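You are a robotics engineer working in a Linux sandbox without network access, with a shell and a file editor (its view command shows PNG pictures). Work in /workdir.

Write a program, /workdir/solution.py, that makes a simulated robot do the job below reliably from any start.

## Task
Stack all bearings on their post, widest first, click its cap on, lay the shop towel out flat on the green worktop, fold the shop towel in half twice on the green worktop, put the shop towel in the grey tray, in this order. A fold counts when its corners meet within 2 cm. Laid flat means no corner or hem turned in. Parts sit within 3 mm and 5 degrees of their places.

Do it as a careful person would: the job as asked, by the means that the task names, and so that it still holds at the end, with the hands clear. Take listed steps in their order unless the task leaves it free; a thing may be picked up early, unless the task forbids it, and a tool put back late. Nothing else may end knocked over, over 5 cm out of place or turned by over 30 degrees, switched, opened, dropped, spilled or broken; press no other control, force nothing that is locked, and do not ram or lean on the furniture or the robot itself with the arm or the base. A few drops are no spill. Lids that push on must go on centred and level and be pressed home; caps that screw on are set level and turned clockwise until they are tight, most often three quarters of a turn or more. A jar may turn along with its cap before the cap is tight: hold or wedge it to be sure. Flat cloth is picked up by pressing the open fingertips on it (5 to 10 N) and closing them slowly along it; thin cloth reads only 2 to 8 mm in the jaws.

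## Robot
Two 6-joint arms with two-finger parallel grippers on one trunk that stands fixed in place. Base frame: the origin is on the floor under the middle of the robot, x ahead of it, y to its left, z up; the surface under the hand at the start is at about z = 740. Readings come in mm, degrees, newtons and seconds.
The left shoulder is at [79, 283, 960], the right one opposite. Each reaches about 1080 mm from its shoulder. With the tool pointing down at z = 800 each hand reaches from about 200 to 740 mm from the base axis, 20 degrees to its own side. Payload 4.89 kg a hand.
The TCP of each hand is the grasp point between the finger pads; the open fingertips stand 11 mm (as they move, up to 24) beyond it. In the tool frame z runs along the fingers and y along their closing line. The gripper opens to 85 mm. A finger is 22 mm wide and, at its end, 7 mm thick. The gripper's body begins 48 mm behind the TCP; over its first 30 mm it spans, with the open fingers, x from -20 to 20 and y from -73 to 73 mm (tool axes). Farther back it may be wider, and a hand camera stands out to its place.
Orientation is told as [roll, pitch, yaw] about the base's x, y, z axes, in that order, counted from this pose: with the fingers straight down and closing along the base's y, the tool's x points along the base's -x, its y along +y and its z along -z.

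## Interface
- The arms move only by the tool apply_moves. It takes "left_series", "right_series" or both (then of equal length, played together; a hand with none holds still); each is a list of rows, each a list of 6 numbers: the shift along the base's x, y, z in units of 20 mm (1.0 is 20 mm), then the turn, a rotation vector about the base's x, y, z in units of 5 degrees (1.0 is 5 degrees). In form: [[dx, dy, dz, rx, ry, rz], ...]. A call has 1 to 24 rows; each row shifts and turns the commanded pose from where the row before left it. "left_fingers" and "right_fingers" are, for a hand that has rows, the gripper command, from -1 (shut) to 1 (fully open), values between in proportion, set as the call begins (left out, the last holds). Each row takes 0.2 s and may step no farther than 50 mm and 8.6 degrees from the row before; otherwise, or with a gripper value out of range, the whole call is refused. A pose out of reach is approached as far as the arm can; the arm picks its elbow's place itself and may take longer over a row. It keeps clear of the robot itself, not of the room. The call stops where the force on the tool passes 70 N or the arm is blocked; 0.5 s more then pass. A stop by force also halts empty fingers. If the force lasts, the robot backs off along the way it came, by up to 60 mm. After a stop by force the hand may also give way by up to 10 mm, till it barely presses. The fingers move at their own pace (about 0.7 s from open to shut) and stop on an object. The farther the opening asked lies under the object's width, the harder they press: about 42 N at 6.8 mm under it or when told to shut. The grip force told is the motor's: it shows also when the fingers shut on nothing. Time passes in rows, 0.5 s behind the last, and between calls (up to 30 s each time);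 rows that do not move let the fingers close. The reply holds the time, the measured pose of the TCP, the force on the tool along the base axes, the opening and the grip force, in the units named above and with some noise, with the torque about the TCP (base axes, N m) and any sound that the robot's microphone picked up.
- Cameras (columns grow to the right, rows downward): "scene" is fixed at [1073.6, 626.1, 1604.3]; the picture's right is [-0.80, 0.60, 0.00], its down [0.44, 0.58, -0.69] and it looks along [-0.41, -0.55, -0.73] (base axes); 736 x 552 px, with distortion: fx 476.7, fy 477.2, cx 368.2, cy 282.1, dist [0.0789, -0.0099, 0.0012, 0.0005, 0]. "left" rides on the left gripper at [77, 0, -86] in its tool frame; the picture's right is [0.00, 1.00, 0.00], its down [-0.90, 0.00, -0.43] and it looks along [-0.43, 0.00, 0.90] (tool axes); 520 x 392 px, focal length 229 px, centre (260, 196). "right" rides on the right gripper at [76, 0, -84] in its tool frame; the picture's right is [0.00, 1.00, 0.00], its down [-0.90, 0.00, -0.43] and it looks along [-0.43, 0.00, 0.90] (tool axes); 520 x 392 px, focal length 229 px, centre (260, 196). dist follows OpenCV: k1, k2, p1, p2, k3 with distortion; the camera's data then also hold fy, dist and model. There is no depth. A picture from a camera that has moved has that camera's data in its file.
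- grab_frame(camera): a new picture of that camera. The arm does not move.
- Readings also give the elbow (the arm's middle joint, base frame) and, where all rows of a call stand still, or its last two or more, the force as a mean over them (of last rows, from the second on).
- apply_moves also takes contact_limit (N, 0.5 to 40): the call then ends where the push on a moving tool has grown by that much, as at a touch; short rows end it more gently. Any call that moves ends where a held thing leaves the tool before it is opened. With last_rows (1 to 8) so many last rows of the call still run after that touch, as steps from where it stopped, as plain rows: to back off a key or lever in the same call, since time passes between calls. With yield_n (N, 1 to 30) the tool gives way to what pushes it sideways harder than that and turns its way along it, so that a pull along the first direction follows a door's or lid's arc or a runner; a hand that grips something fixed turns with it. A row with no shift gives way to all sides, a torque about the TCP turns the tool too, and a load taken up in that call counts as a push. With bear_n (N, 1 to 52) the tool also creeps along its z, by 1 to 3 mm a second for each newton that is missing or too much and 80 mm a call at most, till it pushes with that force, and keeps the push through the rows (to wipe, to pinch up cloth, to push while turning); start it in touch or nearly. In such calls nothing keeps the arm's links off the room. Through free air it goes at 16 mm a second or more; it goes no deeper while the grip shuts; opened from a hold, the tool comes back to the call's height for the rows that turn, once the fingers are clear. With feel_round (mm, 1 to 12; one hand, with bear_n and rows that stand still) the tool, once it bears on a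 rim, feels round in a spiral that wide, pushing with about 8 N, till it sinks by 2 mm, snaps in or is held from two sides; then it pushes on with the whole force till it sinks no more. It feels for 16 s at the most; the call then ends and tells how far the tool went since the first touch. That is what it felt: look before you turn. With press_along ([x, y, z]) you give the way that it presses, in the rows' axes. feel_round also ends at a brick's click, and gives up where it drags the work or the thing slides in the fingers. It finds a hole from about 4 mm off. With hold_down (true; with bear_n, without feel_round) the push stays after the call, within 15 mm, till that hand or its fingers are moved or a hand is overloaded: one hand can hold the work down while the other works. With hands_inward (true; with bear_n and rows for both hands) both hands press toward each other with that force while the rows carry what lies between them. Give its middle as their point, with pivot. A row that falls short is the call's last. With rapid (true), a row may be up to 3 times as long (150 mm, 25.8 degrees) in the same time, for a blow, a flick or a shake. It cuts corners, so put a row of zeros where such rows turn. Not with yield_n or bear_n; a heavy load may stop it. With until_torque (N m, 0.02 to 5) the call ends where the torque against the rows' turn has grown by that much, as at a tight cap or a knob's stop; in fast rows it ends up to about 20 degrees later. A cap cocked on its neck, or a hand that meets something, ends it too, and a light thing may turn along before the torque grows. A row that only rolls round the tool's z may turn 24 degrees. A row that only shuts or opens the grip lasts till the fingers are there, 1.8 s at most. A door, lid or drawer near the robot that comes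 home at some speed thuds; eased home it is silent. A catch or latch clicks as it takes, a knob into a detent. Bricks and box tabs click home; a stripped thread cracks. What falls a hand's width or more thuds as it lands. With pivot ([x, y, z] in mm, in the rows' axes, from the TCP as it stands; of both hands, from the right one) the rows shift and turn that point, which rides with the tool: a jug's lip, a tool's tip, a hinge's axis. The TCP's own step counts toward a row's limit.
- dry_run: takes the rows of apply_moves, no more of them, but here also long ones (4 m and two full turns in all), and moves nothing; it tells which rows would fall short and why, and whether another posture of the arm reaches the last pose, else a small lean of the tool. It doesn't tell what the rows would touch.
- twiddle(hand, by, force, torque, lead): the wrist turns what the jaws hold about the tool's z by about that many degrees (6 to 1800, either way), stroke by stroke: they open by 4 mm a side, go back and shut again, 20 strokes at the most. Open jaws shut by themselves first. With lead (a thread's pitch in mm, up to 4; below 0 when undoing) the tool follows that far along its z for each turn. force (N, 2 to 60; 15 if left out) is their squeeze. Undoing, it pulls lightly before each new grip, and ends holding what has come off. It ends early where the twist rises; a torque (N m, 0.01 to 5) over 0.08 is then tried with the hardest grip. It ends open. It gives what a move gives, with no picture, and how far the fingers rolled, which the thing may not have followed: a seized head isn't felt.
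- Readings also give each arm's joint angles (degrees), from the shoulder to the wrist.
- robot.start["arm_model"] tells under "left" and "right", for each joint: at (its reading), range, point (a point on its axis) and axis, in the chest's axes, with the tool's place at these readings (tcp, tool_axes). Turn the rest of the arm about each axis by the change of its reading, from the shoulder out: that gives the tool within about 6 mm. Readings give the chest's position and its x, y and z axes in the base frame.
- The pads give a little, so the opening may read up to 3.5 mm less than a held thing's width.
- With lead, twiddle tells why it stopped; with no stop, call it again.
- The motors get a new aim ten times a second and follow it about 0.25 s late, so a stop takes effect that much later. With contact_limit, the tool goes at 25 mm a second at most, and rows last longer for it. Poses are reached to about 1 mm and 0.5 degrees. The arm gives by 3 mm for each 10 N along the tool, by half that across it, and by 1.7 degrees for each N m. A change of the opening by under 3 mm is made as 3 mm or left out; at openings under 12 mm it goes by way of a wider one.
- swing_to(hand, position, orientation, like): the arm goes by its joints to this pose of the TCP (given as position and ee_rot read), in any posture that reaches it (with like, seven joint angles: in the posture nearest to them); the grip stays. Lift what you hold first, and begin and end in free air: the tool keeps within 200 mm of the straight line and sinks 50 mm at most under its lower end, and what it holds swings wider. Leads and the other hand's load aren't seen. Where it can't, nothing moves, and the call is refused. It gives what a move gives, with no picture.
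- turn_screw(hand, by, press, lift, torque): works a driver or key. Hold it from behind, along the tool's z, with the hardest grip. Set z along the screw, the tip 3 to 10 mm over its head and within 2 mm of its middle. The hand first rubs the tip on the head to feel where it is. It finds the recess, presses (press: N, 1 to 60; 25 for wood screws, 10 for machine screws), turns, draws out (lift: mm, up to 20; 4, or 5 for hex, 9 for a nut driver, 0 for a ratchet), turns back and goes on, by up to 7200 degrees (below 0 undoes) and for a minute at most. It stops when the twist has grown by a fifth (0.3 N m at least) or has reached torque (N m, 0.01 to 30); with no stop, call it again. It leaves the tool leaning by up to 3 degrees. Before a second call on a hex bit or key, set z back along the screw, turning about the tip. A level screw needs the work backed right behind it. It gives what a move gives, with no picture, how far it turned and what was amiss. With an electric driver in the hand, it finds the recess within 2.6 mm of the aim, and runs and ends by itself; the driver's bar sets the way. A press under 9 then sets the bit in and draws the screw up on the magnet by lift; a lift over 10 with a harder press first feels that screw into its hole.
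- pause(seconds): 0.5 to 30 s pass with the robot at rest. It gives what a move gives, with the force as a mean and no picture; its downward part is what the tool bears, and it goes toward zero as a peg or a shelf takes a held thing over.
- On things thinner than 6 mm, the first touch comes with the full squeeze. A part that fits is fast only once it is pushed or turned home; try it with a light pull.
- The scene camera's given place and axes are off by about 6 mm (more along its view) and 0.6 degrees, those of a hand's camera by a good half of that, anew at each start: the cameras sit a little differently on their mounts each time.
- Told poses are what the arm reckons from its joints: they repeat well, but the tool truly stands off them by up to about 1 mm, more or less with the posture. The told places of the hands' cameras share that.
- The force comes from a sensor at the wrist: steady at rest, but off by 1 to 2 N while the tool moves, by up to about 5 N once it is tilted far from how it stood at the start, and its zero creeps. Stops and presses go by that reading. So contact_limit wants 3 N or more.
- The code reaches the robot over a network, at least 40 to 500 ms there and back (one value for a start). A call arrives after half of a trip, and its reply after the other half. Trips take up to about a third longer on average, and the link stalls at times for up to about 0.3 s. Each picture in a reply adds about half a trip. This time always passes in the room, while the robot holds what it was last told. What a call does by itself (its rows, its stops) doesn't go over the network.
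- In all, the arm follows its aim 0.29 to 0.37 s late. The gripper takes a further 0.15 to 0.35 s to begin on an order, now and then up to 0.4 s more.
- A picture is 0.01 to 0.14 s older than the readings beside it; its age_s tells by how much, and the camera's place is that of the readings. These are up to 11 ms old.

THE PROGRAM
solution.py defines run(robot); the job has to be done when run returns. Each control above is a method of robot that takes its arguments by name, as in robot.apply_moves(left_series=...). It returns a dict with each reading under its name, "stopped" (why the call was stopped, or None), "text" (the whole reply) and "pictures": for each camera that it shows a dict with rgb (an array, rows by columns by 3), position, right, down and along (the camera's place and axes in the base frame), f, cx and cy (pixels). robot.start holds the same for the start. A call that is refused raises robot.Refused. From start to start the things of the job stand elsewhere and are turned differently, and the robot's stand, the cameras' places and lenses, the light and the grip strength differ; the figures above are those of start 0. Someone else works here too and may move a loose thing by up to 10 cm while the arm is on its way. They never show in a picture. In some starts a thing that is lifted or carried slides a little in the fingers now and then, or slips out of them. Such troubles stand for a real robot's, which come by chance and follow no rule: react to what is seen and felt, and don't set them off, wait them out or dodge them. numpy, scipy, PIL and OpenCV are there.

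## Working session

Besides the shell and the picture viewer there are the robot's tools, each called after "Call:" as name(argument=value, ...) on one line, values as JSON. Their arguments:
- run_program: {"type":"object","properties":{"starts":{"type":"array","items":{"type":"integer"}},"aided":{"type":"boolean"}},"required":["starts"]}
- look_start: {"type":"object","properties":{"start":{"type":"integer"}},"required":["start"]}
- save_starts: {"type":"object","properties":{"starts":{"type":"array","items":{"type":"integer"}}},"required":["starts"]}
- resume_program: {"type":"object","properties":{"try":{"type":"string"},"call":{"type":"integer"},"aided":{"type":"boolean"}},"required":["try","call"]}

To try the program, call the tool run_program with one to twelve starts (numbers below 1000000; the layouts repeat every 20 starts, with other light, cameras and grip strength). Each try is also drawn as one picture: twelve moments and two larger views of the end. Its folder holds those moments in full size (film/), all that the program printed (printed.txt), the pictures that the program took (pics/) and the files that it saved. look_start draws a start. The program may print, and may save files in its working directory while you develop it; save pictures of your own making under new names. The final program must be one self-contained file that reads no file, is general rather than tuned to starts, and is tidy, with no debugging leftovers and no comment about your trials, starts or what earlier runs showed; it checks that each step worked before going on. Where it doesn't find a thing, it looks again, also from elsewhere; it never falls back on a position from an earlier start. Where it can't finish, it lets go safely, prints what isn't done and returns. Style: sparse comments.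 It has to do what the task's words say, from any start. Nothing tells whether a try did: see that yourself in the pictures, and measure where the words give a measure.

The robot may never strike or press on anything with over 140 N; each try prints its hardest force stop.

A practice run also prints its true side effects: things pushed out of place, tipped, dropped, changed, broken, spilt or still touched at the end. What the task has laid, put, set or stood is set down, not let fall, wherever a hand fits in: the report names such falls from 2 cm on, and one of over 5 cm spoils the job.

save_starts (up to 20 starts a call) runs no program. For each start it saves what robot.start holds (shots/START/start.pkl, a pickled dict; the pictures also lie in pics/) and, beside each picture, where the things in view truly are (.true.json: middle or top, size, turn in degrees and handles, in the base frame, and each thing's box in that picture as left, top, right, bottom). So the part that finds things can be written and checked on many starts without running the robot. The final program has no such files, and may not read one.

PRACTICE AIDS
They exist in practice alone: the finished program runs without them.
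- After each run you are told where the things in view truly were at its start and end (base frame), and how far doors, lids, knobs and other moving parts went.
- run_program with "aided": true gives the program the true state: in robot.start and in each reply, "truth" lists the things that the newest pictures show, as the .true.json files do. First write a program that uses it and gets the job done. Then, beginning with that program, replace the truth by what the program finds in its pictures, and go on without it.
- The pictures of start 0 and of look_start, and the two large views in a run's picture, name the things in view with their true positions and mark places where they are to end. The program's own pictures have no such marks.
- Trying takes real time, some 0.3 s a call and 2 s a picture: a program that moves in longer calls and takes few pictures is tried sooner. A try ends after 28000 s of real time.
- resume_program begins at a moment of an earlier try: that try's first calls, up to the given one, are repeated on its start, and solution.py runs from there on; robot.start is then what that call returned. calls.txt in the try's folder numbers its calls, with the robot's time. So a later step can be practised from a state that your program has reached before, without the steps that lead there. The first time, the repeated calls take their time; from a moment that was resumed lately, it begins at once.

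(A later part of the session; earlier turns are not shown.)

View /workdir/pics/sc0.png

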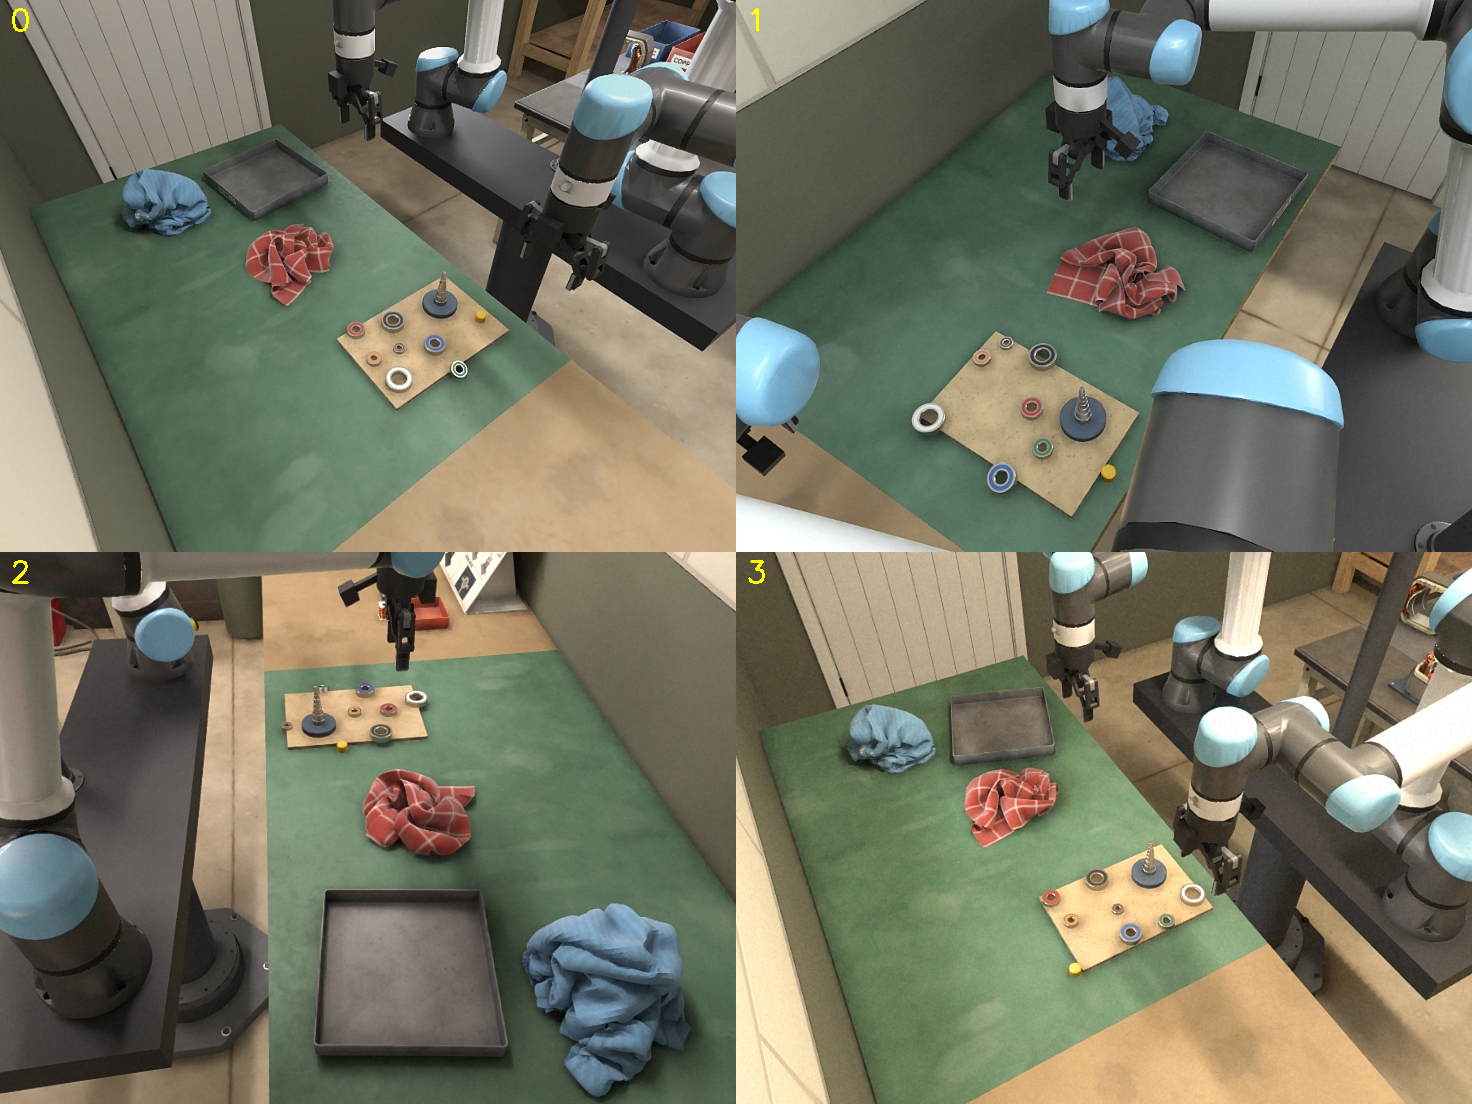

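View /workdir/pics/sc1.png

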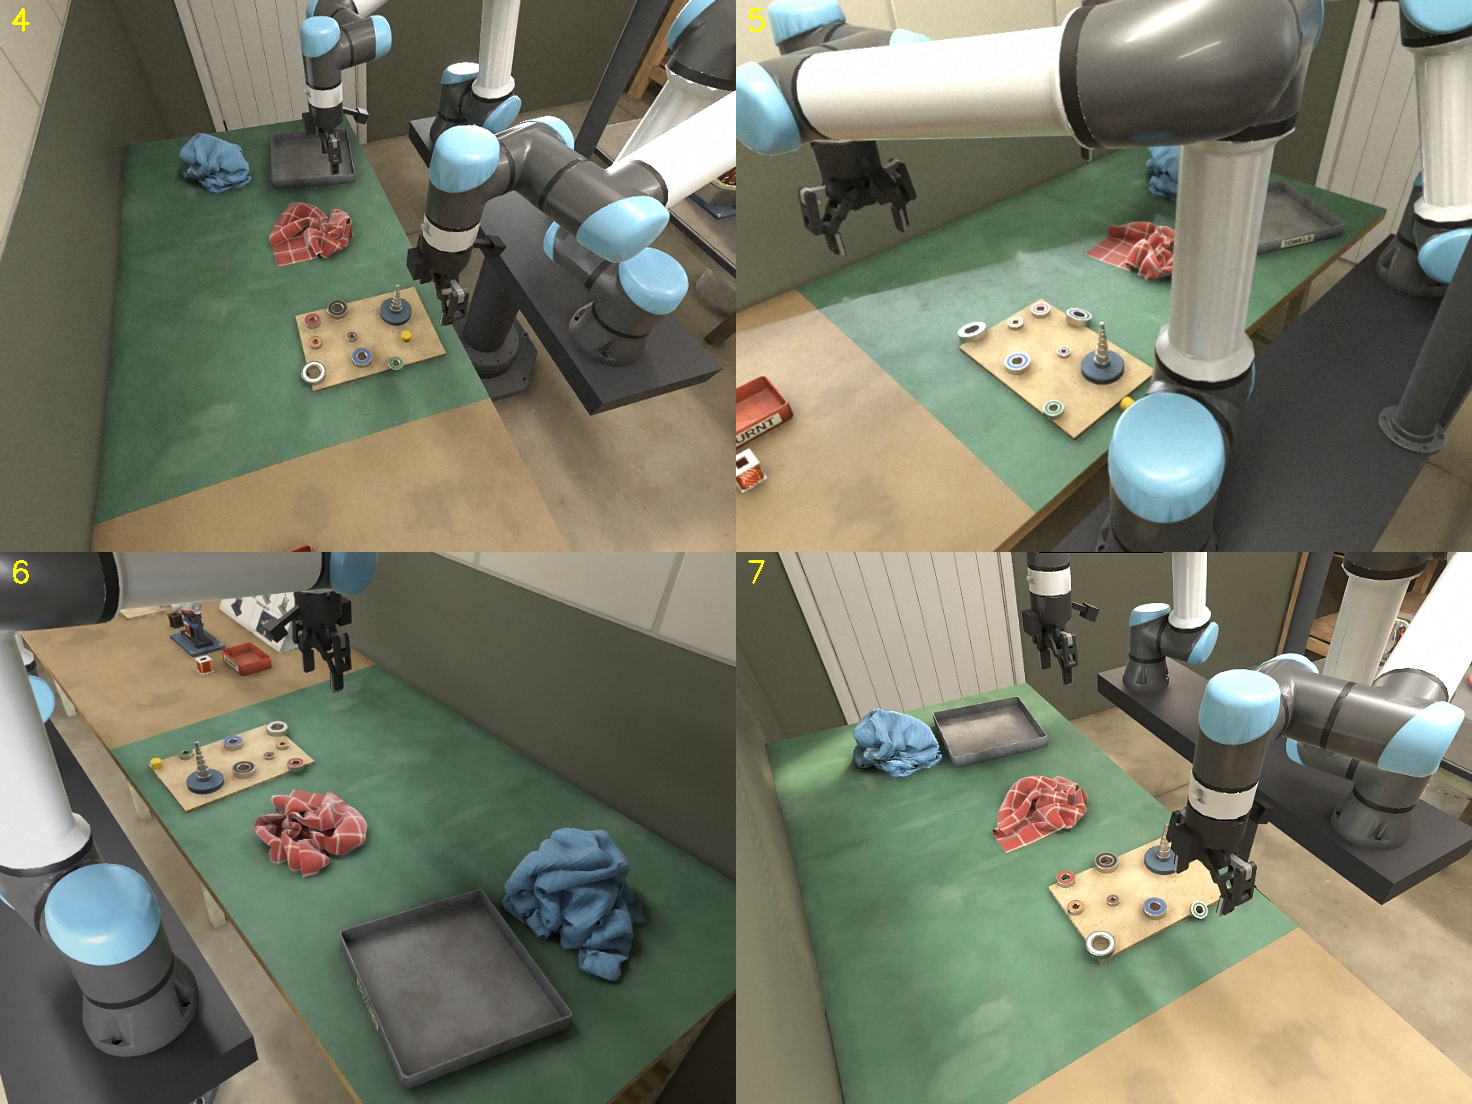

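View /workdir/pics/sc2.png

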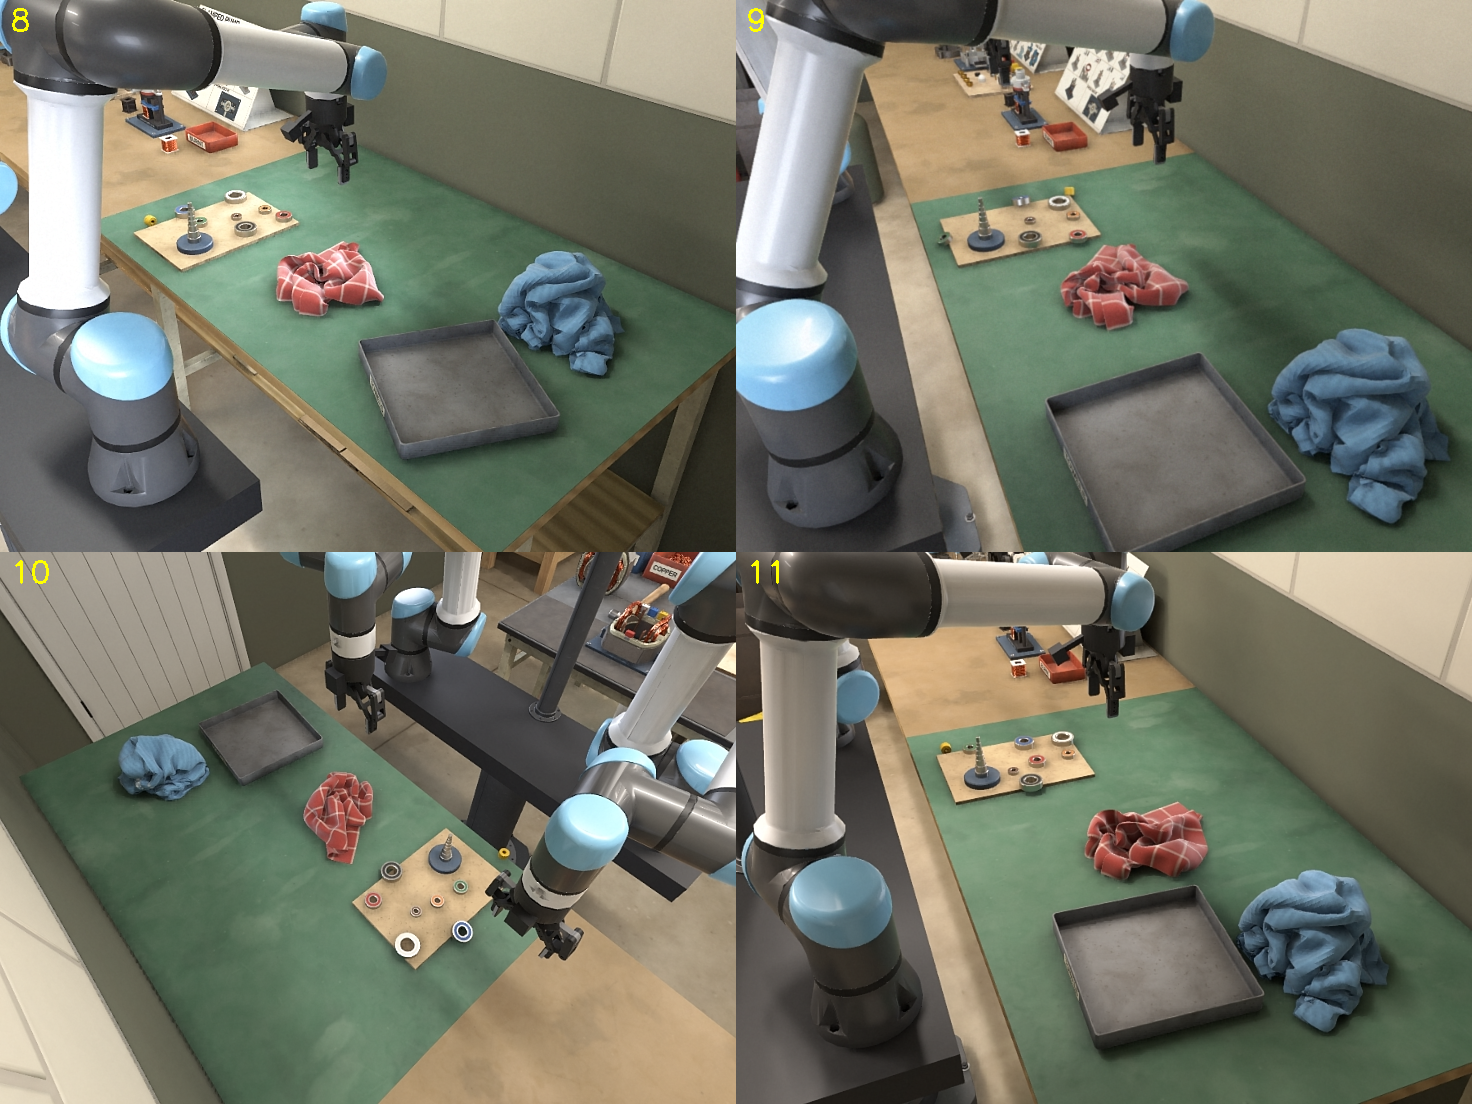

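View /workdir/pics/sc3.png

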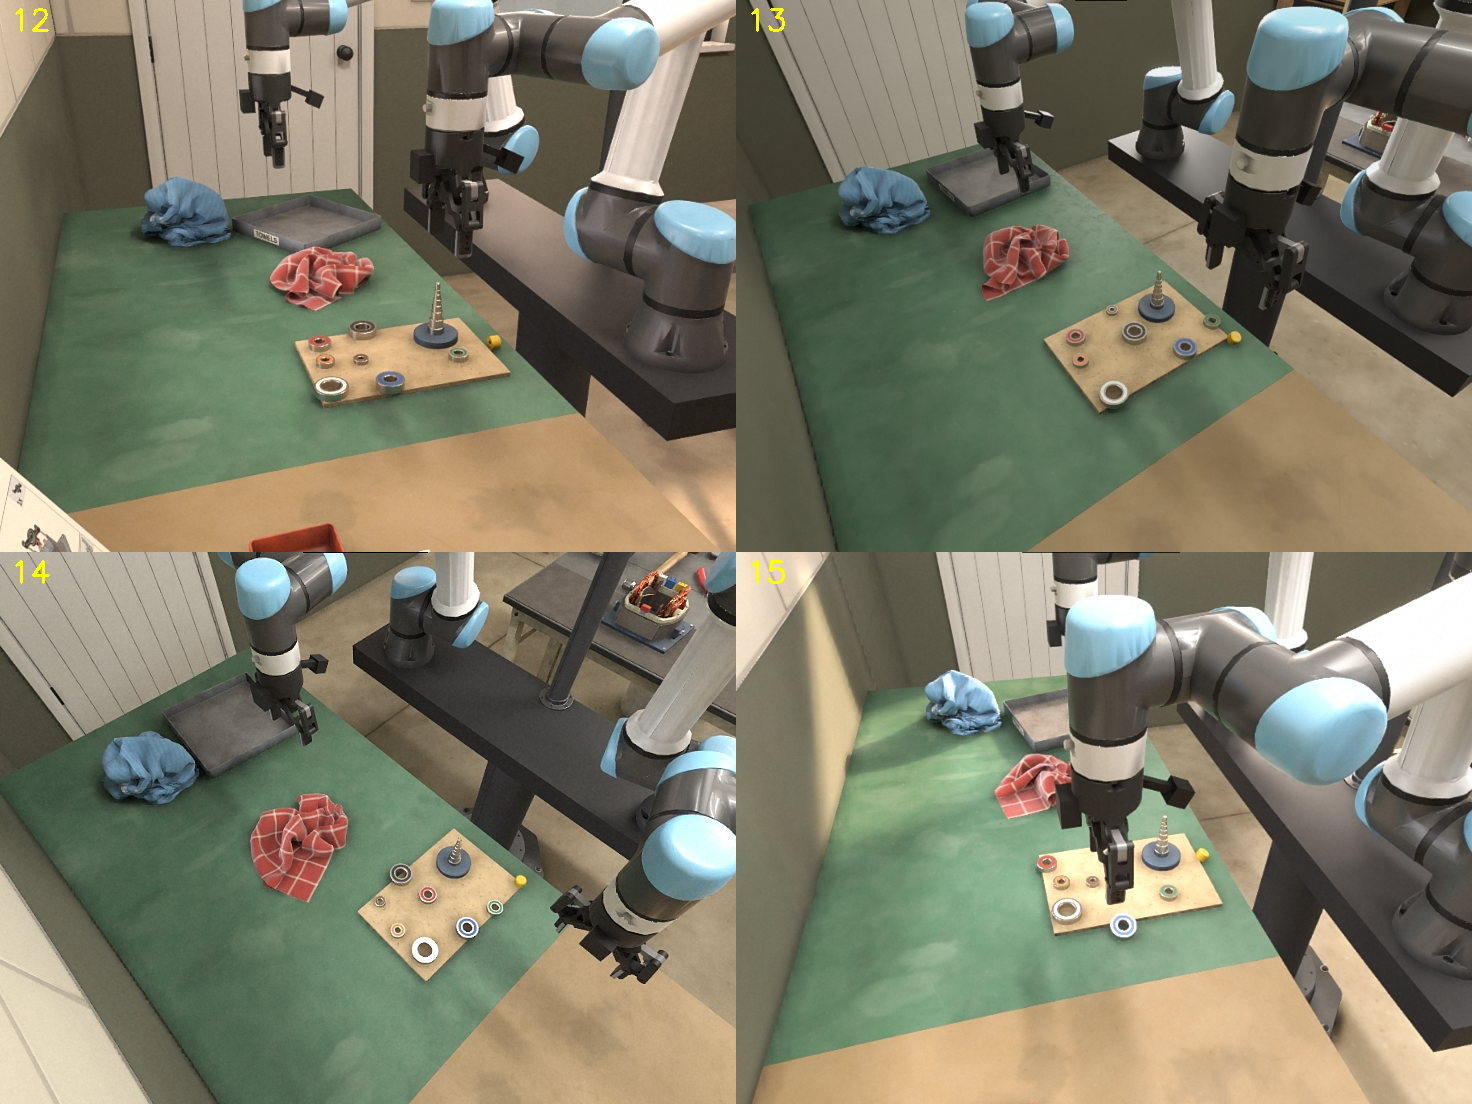

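View /workdir/pics/sc4.png

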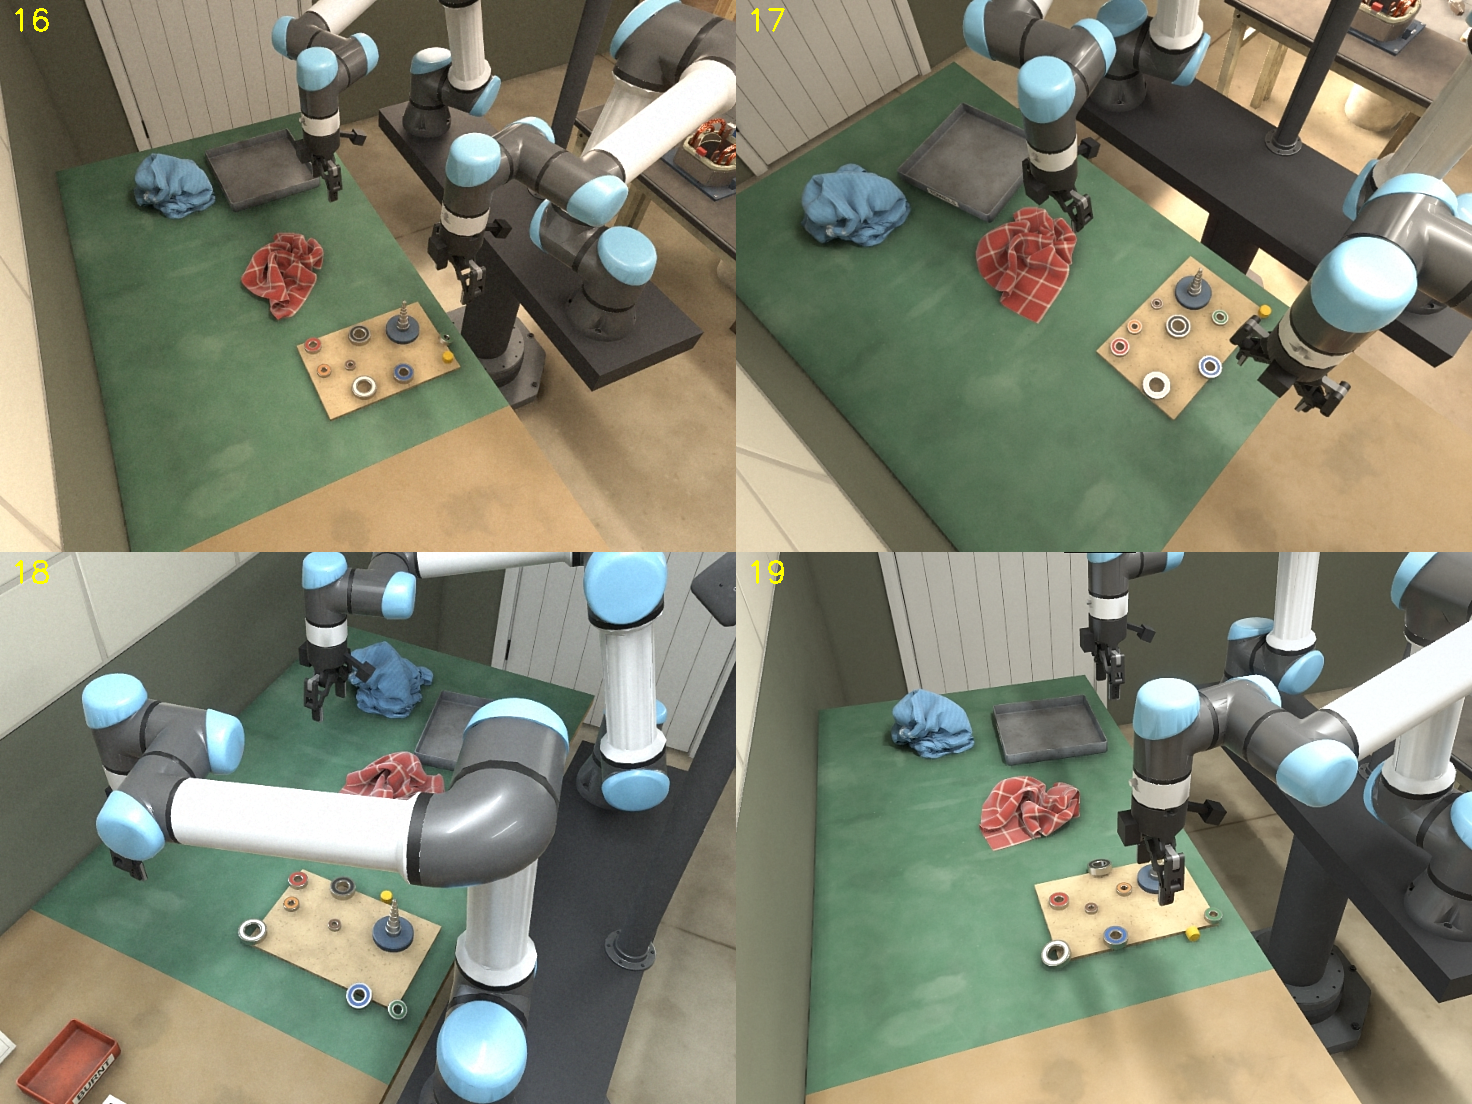

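```bash
cd /workdir; python3 -c "
import json,pickle,numpy as np
for i in range(20):
    th={}
    for c in ['scene','left','right']:
        for t in json.load(open(f'shots/{i}/pics/000_{c}.true.json'))['things']: th[t['name']]=t
    d=pickle.load(open(f'shots/{i}/start.pkl','rb'))
    print('==',i,'L',d['left_position'],'R',d['right_position'],'cam',d['pictures']['scene']['position'],d['pictures']['scene']['f'],d['pictures']['left']['f'],d['pictures']['right']['f'])
    s=''
    for n,t in th.items():
        if 'bearing' in n and 'seal' in n or 'cap' in n:
            s+=f\"{n[:3]}{int(t['size'][0])} {[int(v) for v in t['centre']]}\"+(f\" T{t['tilt']}\" if t['tilt'] else '')+'; '
    print('  ',s)
    s=''
    for n,t in th.items():
        if not('seal' in n or 'cap' in n):
            s+=f\"{n} {[int(v) for v in t.get('centre',t.get('top'))]} {t.get('size','')} {t.get('yaw','')}; \"
    print('  ',s)
"
```

```text
== 0 L [510.7, 348.4, 1033.0] R [539.5, -150.6, 1077.9] cam [1073.6  626.1 1604.3] 476.7 229.0 229.0
   whi55 [726, 240, 755]; bla52 [644, 118, 756]; blu47 [611, 220, 756]; red40 [723, 87, 755]; gre35 [612, 293, 752] T22; ora32 [736, 170, 754]; bro26 [676, 180, 753]; kee24 [478, 225, 758]; 
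   shop towel [712, -206, 761]  ; green worktop [797, -210, 740] [1230.0, 788.0] -90.0; grey tray [603, -550, 744] [260.0, 260.0] -84.0; bearing post [523, 140, 804] [80.0, 80.0, 110.0] -90.0; bearing board [608, 180, 744] [210.0, 320.0, 9.0] -90.0; 
== 1 L [666.2, 449.9, 1067.4] R [620.6, -140.7, 1061.1] cam [ 188.1  499.7 1746.5] 620.4 229.0 229.0
   whi55 [695, 232, 755]; bla52 [604, 28, 756]; blu47 [526, 245, 753] T16; red40 [559, 122, 755]; gre35 [500, 171, 754]; ora32 [698, 89, 754]; bro26 [681, 39, 753]; kee24 [386, 146, 749]; 
   shop towel [576, -219, 758]  ; green worktop [747, -260, 740] [1230.0, 788.0] -90.0; grey tray [513, -576, 744] [260.0, 260.0] -93.0; new copper coil [708, 610, 759] [34.0, 38.0, 38.0] -90.0; wing nut [768, 747, 867] [14.0, 31.0, 18.0] -90.0; red scrap tray [828, 580, 757] [130.0, 100.0, 35.0] -90.0; bearing post [473, 90, 804] [80.0, 80.0, 110.0] -90.0; volute cover [754, 800, 875] [124.0, 84.0, 46.0] -90.0; 
== 2 L [459.7, 433.1, 1098.9] R [559.9, -25.8, 1055.1] cam [ 394.9 -895.5 1555.1] 568.2 229.0 229.0
   whi55 [666, 263, 755]; bla52 [561, 139, 756]; blu47 [547, 315, 756]; red40 [592, 227, 755]; gre35 [442, 344, 751] T21; ora32 [511, 231, 754]; bro26 [349, 197, 753]; kee24 [469, 111, 749]; 
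   shop towel [592, -116, 762]  ; green worktop [697, -160, 740] [1230.0, 788.0] -90.0; grey tray [513, -452, 744] [260.0, 260.0] -98.0; bearing post [423, 190, 804] [80.0, 80.0, 110.0] -90.0; bearing board [508, 230, 744] [210.0, 320.0, 9.0] -90.0; 
== 3 L [544.7, 289.7, 1080.3] R [532.7, -173.7, 1104.1] cam [1006.3  794.8 1892.9] 646.5 229.0 229.0
   whi55 [422, 139, 755]; bla52 [586, 1, 756]; blu47 [593, 161, 756]; red40 [698, -3, 755]; gre35 [510, 170, 754]; ora32 [686, 70, 754]; bro26 [584, 91, 753]; kee24 [731, 176, 749]; 
   shop towel [639, -328, 760]  ; green worktop [747, -310, 740] [1230.0, 788.0] -90.0; grey tray [555, -615, 744] [260.0, 260.0] -109.0; bearing board [558, 80, 744] [210.0, 320.0, 9.0] -90.0; bearing post [473, 40, 804] [80.0, 80.0, 110.0] -90.0; 
== 4 L [485.0, 384.8, 1062.4] R [546.2, -125.0, 1007.0] cam [ 718.   770.6 1647.4] 430.7 229.0 229.0
   whi55 [707, 297, 755]; bla52 [612, 143, 756]; blu47 [592, 292, 756]; red40 [680, 158, 755]; gre35 [522, 330, 754]; ora32 [686, 220, 754]; bro26 [599, 229, 753]; kee24 [474, 269, 758]; 
   shop towel [598, -145, 760]  ; green worktop [747, -160, 740] [1230.0, 788.0] -90.0; grey tray [536, -504, 744] [260.0, 260.0] -100.0; bearing post [473, 190, 804] [80.0, 80.0, 110.0] -90.0; bearing board [558, 230, 744] [210.0, 320.0, 9.0] -90.0; 
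== 5 L [567.2, 458.6, 1072.3] R [560.2, -14.4, 1062.4] cam [-165.7  748.1 1501.5] 577.5 229.0 229.0
   whi55 [629, 293, 753] T14; bla52 [507, 121, 755] T19; blu47 [492, 292, 756]; red40 [580, 158, 755]; gre35 [362, 321, 754]; ora32 [586, 220, 754]; bro26 [454, 211, 753]; kee24 [278, 225, 752] T90; 
   shop towel [543, -176, 759]  ; green worktop [647, -160, 740] [1230.0, 788.0] -90.0; grey tray [450, -506, 744] [260.0, 260.0] -116.0; new copper coil [608, 710, 759] [34.0, 38.0, 38.0] -90.0; bearing post [373, 190, 804] [80.0, 80.0, 110.0] -90.0; bearing board [458, 230, 744] [210.0, 320.0, 9.0] -90.0; red scrap tray [728, 680, 757] [130.0, 100.0, 35.0] -90.0; 
== 6 L [624.6, 435.0, 1081.1] R [534.0, -169.8, 1070.0] cam [   34.7 -1004.8  1563.2] 599.8 229.0 229.0
   whi55 [611, 190, 755]; bla52 [462, 78, 756]; blu47 [492, 192, 756]; red40 [570, 30, 755]; gre35 [381, 216, 754]; ora32 [586, 120, 754]; bro26 [538, 99, 753]; kee24 [310, 213, 758]; 
   shop towel [472, -182, 759]  ; green worktop [647, -260, 740] [1230.0, 788.0] -90.0; grey tray [465, -616, 744] [260.0, 260.0] -104.0; new copper coil [608, 610, 759] [34.0, 38.0, 38.0] -90.0; red scrap tray [728, 580, 757] [130.0, 100.0, 35.0] -90.0; wing nut [668, 747, 867] [14.0, 31.0, 18.0] -90.0; volute cover [654, 800, 875] [124.0, 84.0, 46.0] -90.0; bearing post [373, 90, 804] [80.0, 80.0, 110.0] -90.0; 
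== 7 L [619.4, 496.5, 999.1] R [558.1, -56.8, 1086.1] cam [ 985.3  830.2 1524.2] 498.2 229.0 229.0
   whi55 [703, 359, 755]; bla52 [583, 185, 756]; blu47 [568, 342, 756]; red40 [680, 181, 755]; gre35 [496, 388, 754] T31; ora32 [699, 258, 754]; bro26 [626, 280, 753]; 
   shop towel [605, -59, 759]  ; green worktop [747, -110, 740] [1230.0, 788.0] -90.0; grey tray [588, -467, 744] [260.0, 260.0] -96.0; bearing board [558, 280, 744] [210.0, 320.0, 9.0] -90.0; new copper coil [708, 760, 759] [34.0, 38.0, 38.0] -90.0; bearing post [473, 240, 804] [80.0, 80.0, 110.0] -90.0; red scrap tray [828, 730, 757] [130.0, 100.0, 35.0] -90.0; 
== 8 L [611.3, 469.3, 1054.7] R [603.5, -176.4, 1007.5] cam [ -212.5 -1185.4  1616.2] 742.8 229.0 229.0
   whi55 [669, 271, 755]; bla52 [594, 118, 756]; blu47 [533, 284, 756]; red40 [699, 111, 755]; gre35 [533, 217, 754]; ora32 [686, 170, 754]; bro26 [615, 187, 753]; kee24 [452, 304, 752] T90; 
   shop towel [601, -164, 760]  ; green worktop [747, -210, 740] [1230.0, 788.0] -90.0; grey tray [556, -565, 744] [260.0, 260.0] -117.0; new copper coil [708, 660, 759] [34.0, 38.0, 38.0] -90.0; red scrap tray [828, 630, 757] [130.0, 100.0, 35.0] -90.0; wing nut [768, 797, 867] [14.0, 31.0, 18.0] -90.0; bearing post [473, 140, 804] [80.0, 80.0, 110.0] -90.0; bearing board [558, 180, 744] [210.0, 320.0, 9.0] -90.0; 
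== 9 L [493.2, 366.9, 1033.6] R [656.2, -65.2, 997.7] cam [  179.9 -1011.   1445.4] 605.6 229.0 229.0
   whi55 [576, 240, 755]; bla52 [462, 104, 756]; blu47 [495, 292, 754] T18; red40 [563, 77, 755]; gre35 [291, 186, 752] T24; ora32 [586, 170, 754]; bro26 [487, 189, 753]; kee24 [622, 295, 753] T28; 
   shop towel [564, -126, 759]  ; green worktop [647, -210, 740] [1230.0, 788.0] -90.0; grey tray [474, -513, 744] [260.0, 260.0] -90.0; bearing board [458, 180, 744] [210.0, 320.0, 9.0] -90.0; bearing post [373, 140, 804] [80.0, 80.0, 110.0] -90.0; new copper coil [608, 660, 759] [34.0, 38.0, 38.0] -90.0; 
== 10 L [627.3, 403.0, 1023.0] R [553.5, -87.7, 1105.1] cam [1010.4  472.6 1739.2] 465.2 229.0 229.0
   whi55 [697, 238, 755]; bla52 [597, 81, 756]; blu47 [584, 294, 754] T17; red40 [680, 108, 755]; gre35 [503, 218, 754]; ora32 [570, 207, 754]; bro26 [625, 193, 753]; kee24 [352, 224, 749] T180; 
   shop towel [563, -153, 763]  ; green worktop [747, -210, 740] [1230.0, 788.0] -90.0; grey tray [566, -519, 744] [260.0, 260.0] -96.0; bearing board [558, 180, 744] [210.0, 320.0, 9.0] -90.0; new copper coil [708, 660, 759] [34.0, 38.0, 38.0] -90.0; bearing post [473, 140, 804] [80.0, 80.0, 110.0] -90.0; red scrap tray [828, 630, 757] [130.0, 100.0, 35.0] -90.0; 
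== 11 L [530.5, 503.6, 1053.1] R [554.4, -81.3, 1040.0] cam [  108.7 -1219.7  1652.3] 742.8 229.0 229.0
   whi55 [597, 292, 755]; bla52 [468, 131, 756]; blu47 [504, 305, 756]; red40 [508, 214, 755]; gre35 [378, 326, 754]; ora32 [586, 220, 754]; bro26 [446, 195, 753]; kee24 [325, 353, 752] T90; 
   shop towel [611, -152, 760]  ; grey tray [496, -452, 744] [260.0, 260.0] -94.0; new copper coil [608, 710, 759] [34.0, 38.0, 38.0] -90.0; red scrap tray [728, 680, 757] [130.0, 100.0, 35.0] -90.0; wing nut [668, 847, 867] [14.0, 31.0, 18.0] -90.0; bearing board [458, 230, 744] [210.0, 320.0, 9.0] -90.0; bearing post [373, 190, 804] [80.0, 80.0, 110.0] -90.0; 
== 12 L [457.6, 416.3, 1033.8] R [604.5, -62.8, 1039.5] cam [ 849.6 1287.6 1390.1] 742.8 229.0 229.0
   whi55 [599, 308, 755]; bla52 [494, 134, 756]; blu47 [504, 318, 756]; red40 [580, 158, 755]; gre35 [363, 267, 754]; ora32 [586, 220, 754]; bro26 [526, 230, 753]; kee24 [282, 240, 752] T90; 
   shop towel [492, -133, 760]  ; green worktop [647, -160, 740] [1230.0, 788.0] -90.0; grey tray [457, -462, 744] [260.0, 260.0] -60.0; bearing board [458, 230, 744] [210.0, 320.0, 9.0] -90.0; bearing post [373, 190, 804] [80.0, 80.0, 110.0] -90.0; new copper coil [608, 710, 759] [34.0, 38.0, 38.0] -90.0; 
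== 13 L [580.1, 360.7, 1091.1] R [650.9, -170.4, 1008.6] cam [ 981.6  666.5 1510.2] 489.0 229.0 229.0
   whi55 [677, 221, 755]; bla52 [558, 124, 756]; blu47 [499, 213, 756]; red40 [663, 64, 755]; gre35 [403, 188, 754]; ora32 [686, 120, 754]; bro26 [557, 41, 753]; kee24 [396, 246, 753] T28; 
   shop towel [618, -234, 761]  ; green worktop [747, -260, 740] [1230.0, 788.0] -90.0; grey tray [546, -629, 744] [260.0, 260.0] -84.0; bearing post [473, 90, 804] [80.0, 80.0, 110.0] -90.0; bearing board [558, 130, 744] [210.0, 320.0, 9.0] -90.0; new copper coil [708, 610, 759] [34.0, 38.0, 38.0] -90.0; 
== 14 L [587.5, 453.3, 1054.5] R [643.2, -183.1, 1078.2] cam [1002.6  429.3 1794. ] 499.2 229.0 229.0
   whi55 [676, 240, 755]; bla52 [586, 80, 756]; blu47 [574, 268, 756]; red40 [578, 157, 755]; gre35 [493, 278, 754]; ora32 [686, 170, 754]; bro26 [666, 94, 753]; kee24 [402, 276, 758]; 
   shop towel [676, -160, 758]  ; green worktop [747, -210, 740] [1230.0, 788.0] -90.0; grey tray [596, -585, 744] [260.0, 260.0] -96.0; new copper coil [708, 660, 759] [34.0, 38.0, 38.0] -90.0; bearing board [558, 180, 744] [210.0, 320.0, 9.0] -90.0; red scrap tray [828, 630, 757] [130.0, 100.0, 35.0] -90.0; wing nut [768, 797, 867] [14.0, 31.0, 18.0] -90.0; bearing post [473, 140, 804] [80.0, 80.0, 110.0] -90.0; 
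== 15 L [610.6, 383.2, 1039.0] R [545.9, -127.3, 1040.5] cam [ 712.   805.8 1468.5] 506.1 229.0 229.0
   whi55 [638, 195, 755]; bla52 [513, 76, 756]; blu47 [546, 250, 752] T14; red40 [656, 62, 755]; gre35 [441, 192, 754]; ora32 [636, 120, 754]; bro26 [576, 130, 753]; kee24 [339, 105, 754] T32; 
   shop towel [608, -220, 760]  ; green worktop [697, -260, 740] [1230.0, 788.0] -90.0; grey tray [523, -551, 744] [260.0, 260.0] -77.0; new copper coil [658, 610, 759] [34.0, 38.0, 38.0] -90.0; bearing post [423, 90, 804] [80.0, 80.0, 110.0] -90.0; red scrap tray [778, 580, 757] [130.0, 100.0, 35.0] -90.0; bearing board [508, 130, 744] [210.0, 320.0, 9.0] -90.0; 
== 16 L [461.0, 395.4, 1083.4] R [560.4, 6.4, 1051.7] cam [ 915.9 1000.3 1931.3] 613.9 229.0 229.0
   whi55 [622, 348, 755]; bla52 [574, 215, 756]; blu47 [527, 352, 756]; red40 [684, 196, 755]; gre35 [392, 306, 752] T25; ora32 [686, 270, 754]; bro26 [626, 280, 753]; kee24 [416, 356, 758]; 
   shop towel [653, -65, 761]  ; green worktop [747, -110, 740] [1230.0, 788.0] -90.0; grey tray [588, -474, 744] [260.0, 260.0] -89.0; bearing post [473, 240, 804] [80.0, 80.0, 110.0] -90.0; bearing board [558, 280, 744] [210.0, 320.0, 9.0] -90.0; 
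== 17 L [581.8, 321.6, 1097.0] R [544.0, -135.0, 1016.2] cam [ 906.6  305.6 1797.9] 527.6 229.0 229.0
   whi55 [591, 167, 755]; bla52 [461, 118, 756]; blu47 [487, 222, 756]; red40 [580, 58, 755]; gre35 [382, 170, 754]; ora32 [524, 50, 754]; bro26 [448, 49, 753]; kee24 [305, 231, 758]; 
   shop towel [539, -252, 759]  ; green worktop [647, -260, 740] [1230.0, 788.0] -90.0; grey tray [453, -546, 744] [260.0, 260.0] -76.0; bearing post [373, 90, 804] [80.0, 80.0, 110.0] -90.0; bearing board [458, 130, 744] [210.0, 320.0, 9.0] -90.0; new copper coil [608, 610, 759] [34.0, 38.0, 38.0] -90.0; 
== 18 L [600.0, 399.3, 1095.6] R [597.1, -110.3, 1043.0] cam [ -28.   925.1 1935.1] 742.8 229.0 229.0
   whi55 [566, 263, 755]; bla52 [464, 87, 756]; blu47 [316, 292, 754] T19; red40 [556, 111, 755]; gre35 [244, 284, 752] T22; ora32 [536, 170, 754]; bro26 [434, 174, 753]; kee24 [377, 61, 749]; 
   shop towel [496, -235, 761]  ; green worktop [597, -210, 740] [1230.0, 788.0] -90.0; red scrap tray [678, 630, 757] [130.0, 100.0, 35.0] -90.0; new copper coil [558, 660, 759] [34.0, 38.0, 38.0] -90.0; 
== 19 L [645.9, 411.7, 1039.3] R [543.4, -136.5, 1062.9] cam [ 933.5 1074.8 1709.9] 665.9 229.0 229.0
   whi55 [770, 272, 754] T16; bla52 [625, 71, 756] T19; blu47 [654, 268, 756]; red40 [732, 143, 755]; gre35 [455, 270, 754]; ora32 [597, 149, 754]; bro26 [676, 180, 753]; kee24 [510, 300, 752] T90; 
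   shop towel [708, -167, 761]  ; green worktop [797, -210, 740] [1230.0, 788.0] -90.0; grey tray [594, -512, 744] [260.0, 260.0] -93.0; bearing board [608, 180, 744] [210.0, 320.0, 9.0] -90.0; new copper coil [758, 660, 759] [34.0, 38.0, 38.0] -90.0; bearing post [523, 140, 804] [80.0, 80.0, 110.0] -90.0; red scrap tray [878, 630, 757] [130.0, 100.0, 35.0] -90.0; 
```

```bash
mkdir -p /workdir/dev && cd /workdir && cat > dev/base0.py <<'EOF'
import time, pickle
import numpy as np, cv2
from scipy.spatial.transform import Rotation as Rot
R0 = np.diag([-1.0, 1.0, -1.0])
def rpy(r=0,p=0,y=0): return Rot.from_euler('xyz',[r,p,y],degrees=True).as_matrix()@R0
class Rig:
    def __init__(s, robot):
        s.robot=robot; s.last=robot.start
    def pose(s,h): return np.array(s.last[h+'_position'],float), rpy(*s.last[h+'_ee_rot'])
    def go(s, step=45., turn=8., n=None, fingers={}, **kw):
        goals={h:kw.pop(h) for h in ('left','right') if h in kw}
        d={}
        for h,(p,R) in goals.items():
            p0,Rr=s.pose(h)
            d[h]=(np.array(p,float)-p0, np.degrees(Rot.from_matrix(R@Rr.T).as_rotvec()))
        if n is None: n=max(1,*[int(np.ceil(max(np.linalg.norm(a)/step,np.linalg.norm(b)/turn))) for a,b in d.values()])
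        done=0
        while done<n:
            k=min(24,n-done); done+=k
            args={h+'_series':[list(np.r_[a/n/20,b/n/5])]*k for h,(a,b) in d.items()}
            for h,f in fingers.items(): args[h+'_fingers']=f
            t=time.time()
            s.last=s.robot.apply_moves(**args,**kw)
            print('move',k,'rows real %.1f'%(time.time()-t),'clock',s.last['clock'],s.last['stopped'],list(s.last['pictures']))
            if s.last['stopped']: break
        return s.last
EOF
cat dev/base0.py > solution.py; cat >> solution.py <<'EOF'
def run(robot):
    g=Rig(robot)
    print([m for m in dir(robot) if not m.startswith('_')])
    T={t['name']:t for t in (robot.start['truth'] if isinstance(robot.start['truth'],list) else robot.start['truth']['things'])}
    post=np.array(T['bearing post']['centre']); tw=np.array(T['shop towel']['centre'])
    r=g.go(left=([post[0]+60,post[1]+40,930],rpy(0,0,0)), right=([tw[0],tw[1],880],rpy(0,20,0)))
    print(r['text']); print(r.keys())
    t=time.time(); r=robot.grab_frame(camera='left'); print(time.time()-t, r['text'], r.keys())
    t=time.time(); r=robot.grab_frame(camera='right'); print(time.time()-t)
    g.go(left=([post[0]+40,post[1],890],rpy(0,0,0)),right=([tw[0]+70,tw[1]+80,820],rpy(0,0,0)))
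    robot.grab_frame(camera='left');robot.grab_frame(camera='right')
    g.go(left=([post[0]-20,post[1],900],rpy(0,-35,0)))
    g.go(left=([post[0]-55,post[1],840],rpy(0,-35,0)))
    robot.grab_frame(camera='left')
    g.go(left=([post[0]-20,post[1]+60,920],rpy(0,0,0)))
    c=T['keeper cap']['centre']
    g.go(left=([c[0]+10,c[1],790],rpy(0,0,0)))
    robot.grab_frame(camera='left')
    g.go(left=([c[0]+10,c[1],900],rpy(0,0,0)))
    g.go(left=([c[0]+200,c[1]-30,850],rpy(0,0,0)))
    robot.grab_frame(camera='left')
    g.go(left=([500,300,1000],rpy(0,0,0)),right=([500,-500,1000],rpy(0,0,0)))
    p,_=g.pose('left')
    for tgt in [(900,420,760),(1000,420,760),(800,0,760),(700,-200,760),(600,-300,760),(500,-400,760),(300,-200,760),(250,100,760),(200,300,760),(550,-100,1300),(550,-100,1500)]:
        d=(np.array(tgt)-p)/20
        t=time.time(); r=robot.dry_run(left_series=[list(d)+[0,0,0]]); print(tgt,'%.1f'%(time.time()-t),r['text'], [k for k in r])
    t=time.time(); r=robot.pause(seconds=5); print('pause',time.time()-t, r['text'])
EOF
```

```text
(no output)
```

Call:
run_program(starts=[10], aided=true)

```text
start 10: the program ran to its end; ended at 29 s after 28 calls; force stops 0; side effects: none; picture: runs/002_start10/film.png
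truly, at the start (base frame, mm): white-sealed bearing middle [697.0, 238.0, 755.0], turned 26.0 degrees; black-sealed bearing middle [597.0, 81.0, 756.0], turned -13.0 degrees; blue-sealed bearing middle [584.0, 294.0, 754.0], turned 54.0 degrees; red-sealed bearing middle [680.0, 108.0, 755.0], turned -90.0 degrees; green-sealed bearing middle [503.0, 218.0, 754.0], turned 8.0 degrees; orange-sealed bearing middle [570.0, 207.0, 754.0], turned -53.0 degrees; brown-sealed bearing middle [625.0, 193.0, 753.0], turned -90.0 degrees; keeper cap middle [352.0, 224.0, 749.0], turned -150.0 degrees; shop towel middle [563.0, -153.0, 763.0], its own corners [[534.0, -164.0, 741.0], [472.0, -242.0, 741.0], [613.0, -216.0, 748.0], [647.0, -7.0, 741.0]], 22% lying open; green worktop top [747.0, -210.0, 740.0], turned -90.0 degrees; grey tray top [566.0, -519.0, 744.0], turned -96.0 degrees; bearing board middle [558.0, 180.0, 744.0], turned -90.0 degrees; new copper coil middle [708.0, 660.0, 759.0], turned -90.0 degrees; bearing post middle [473.0, 140.0, 804.0], turned -90.0 degrees; red scrap tray middle [828.0, 630.0, 757.0], turned -90.0 degrees
truly, at the end (base frame, mm): white-sealed bearing middle [697.0, 238.0, 755.0], turned 26.0 degrees; black-sealed bearing middle [597.0, 81.0, 756.0], turned -13.0 degrees; blue-sealed bearing middle [584.0, 294.0, 754.0], turned 54.0 degrees; red-sealed bearing middle [680.0, 108.0, 755.0], turned -90.0 degrees; green-sealed bearing middle [503.0, 218.0, 754.0], turned 8.0 degrees; orange-sealed bearing middle [570.0, 207.0, 754.0], turned -53.0 degrees; brown-sealed bearing middle [625.0, 193.0, 753.0], turned -90.0 degrees; keeper cap middle [352.0, 224.0, 749.0], turned -150.0 degrees; shop towel middle [563.0, -153.0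, 763.0], its own corners [[534.0, -164.0, 741.0], [472.0, -242.0, 741.0], [613.0, -216.0, 748.0], [647.0, -7.0, 741.0]], 22% lying open; green worktop top [747.0, -210.0, 740.0], turned -90.0 degrees; grey tray top [566.0, -519.0, 744.0], turned -96.0 degrees; grey tray middle [566.0, -519.0, 757.0], turned -96.0 degrees; bearing post middle [473.0, 140.0, 804.0], turned -90.0 degrees; bearing board middle [558.0, 180.0, 744.0], turned -90.0 degrees; blue t-shirt middle [845.0, -572.0, 784.0], its own corners (two of the hem, then the upper outer ends) [[751.0, -580.0, 743.0], [855.0, -554.0, 742.0], [764.0, -698.0, 752.0], [776.0, -513.0, 741.0]], the middle of its top edge [954.0, -604.0, 744.0], 12% lying open
 'truth', 'pictures']
(700, -200, 760) 0.4 every row is in reach ['stopped', 'text', 'every row is in reach', 'truth', 'pictures']
(600, -300, 760) 0.5 every row is in reach ['stopped', 'text', 'every row is in reach', 'truth', 'pictures']
(500, -400, 760) 1.3 left hand would fall short: row 1 (row 1: the arm would meet the other arm; short by 15.0 mm and 0.0 degrees; no clear posture reaches the last pose from here; it does with the tool turned by [-30.0, 0.0, 0.0] degrees about the base axes) ['stopped', 'text', 'left hand would fall short', 'truth', 'pictures']
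(300, -200, 760) 0.4 every row is in reach ['stopped', 'text', 'every row is in reach', 'truth', 'pictures']
(250, 100, 760) 0.4 every row is in reach ['stopped', 'text', 'every row is in reach', 'truth', 'pictures']
(200, 300, 760) 0.5 left hand would fall short: row 1 (row 1: the arm would meet the robot's body; short by 104.0 mm and 0.0 degrees; no clear posture reaches the last pose from here; it does with the tool turned by [0.0, 15.0, 0.0] degrees about the base axes) ['stopped', 'text', 'left hand would fall short', 'truth', 'pictures']
(550, -100, 1300) 0.5 left hand would fall short: row 1 (row 1: joint 3 at its end (1 is at the shoulder); short by 21.0 mm and 0.0 degrees; no clear posture reaches the last pose from here; it does with the tool turned by [-30.0, 0.0, 0.0] degrees about the base axes) ['stopped', 'text', 'left hand would fall short', 'truth', 'pictures']
(550, -100, 1500) 0.5 left hand would fall short: row 1 (row 1: joint 3 at its end (1 is at the shoulder); short by 183.0 mm and 0.0 degrees; no clear posture reaches the last pose from here) ['stopped', 'text', 'left hand would fall short', 'truth', 'pictures']
pause 5.940871238708496 clock: 29.1
left_position: [499.9, 300.4, 999.8]
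left_ee_rot: [0.0, -0.1, 0.0]
left_ft_force: [0.4, -0.7, -0.3]
left_mean force: [0.34, -0.56, -0.39]
left_wrist_torque: [0.1, 0.04, 0.0]
left_opening: 85.3
left_finger_force: 0.1
left_joint angles: [-1.9, -4.0, 0.0, 115.3, 111.3, 90.0, -1.9]
left_elbow: [30.0, 411.9, 1384.1]
right_position: [500.3, -499.8, 999.8]
right_ee_rot: [-0.2, -0.1, 0.0]
right_ft_force: [0.0, 0.6, 0.1]
right_mean force: [0.08, 0.26, 0.09]
right_wrist_torque: [-0.08, 0.01, -0.01]
right_opening: 85.3
right_finger_force: 0.0
right_joint angles: [-27.6, -5.3, 0.0, 116.5, 111.4, 90.1, -27.7]
right_elbow: [28.0, -396.2, 1382.9]
chest position: [-0.1, 0.1, 960.2]
chest axes: [[1.0, 0.0, 0.0], [0.0, 1.0, 0.0], [0.0, 0.0, 1.0]]
```

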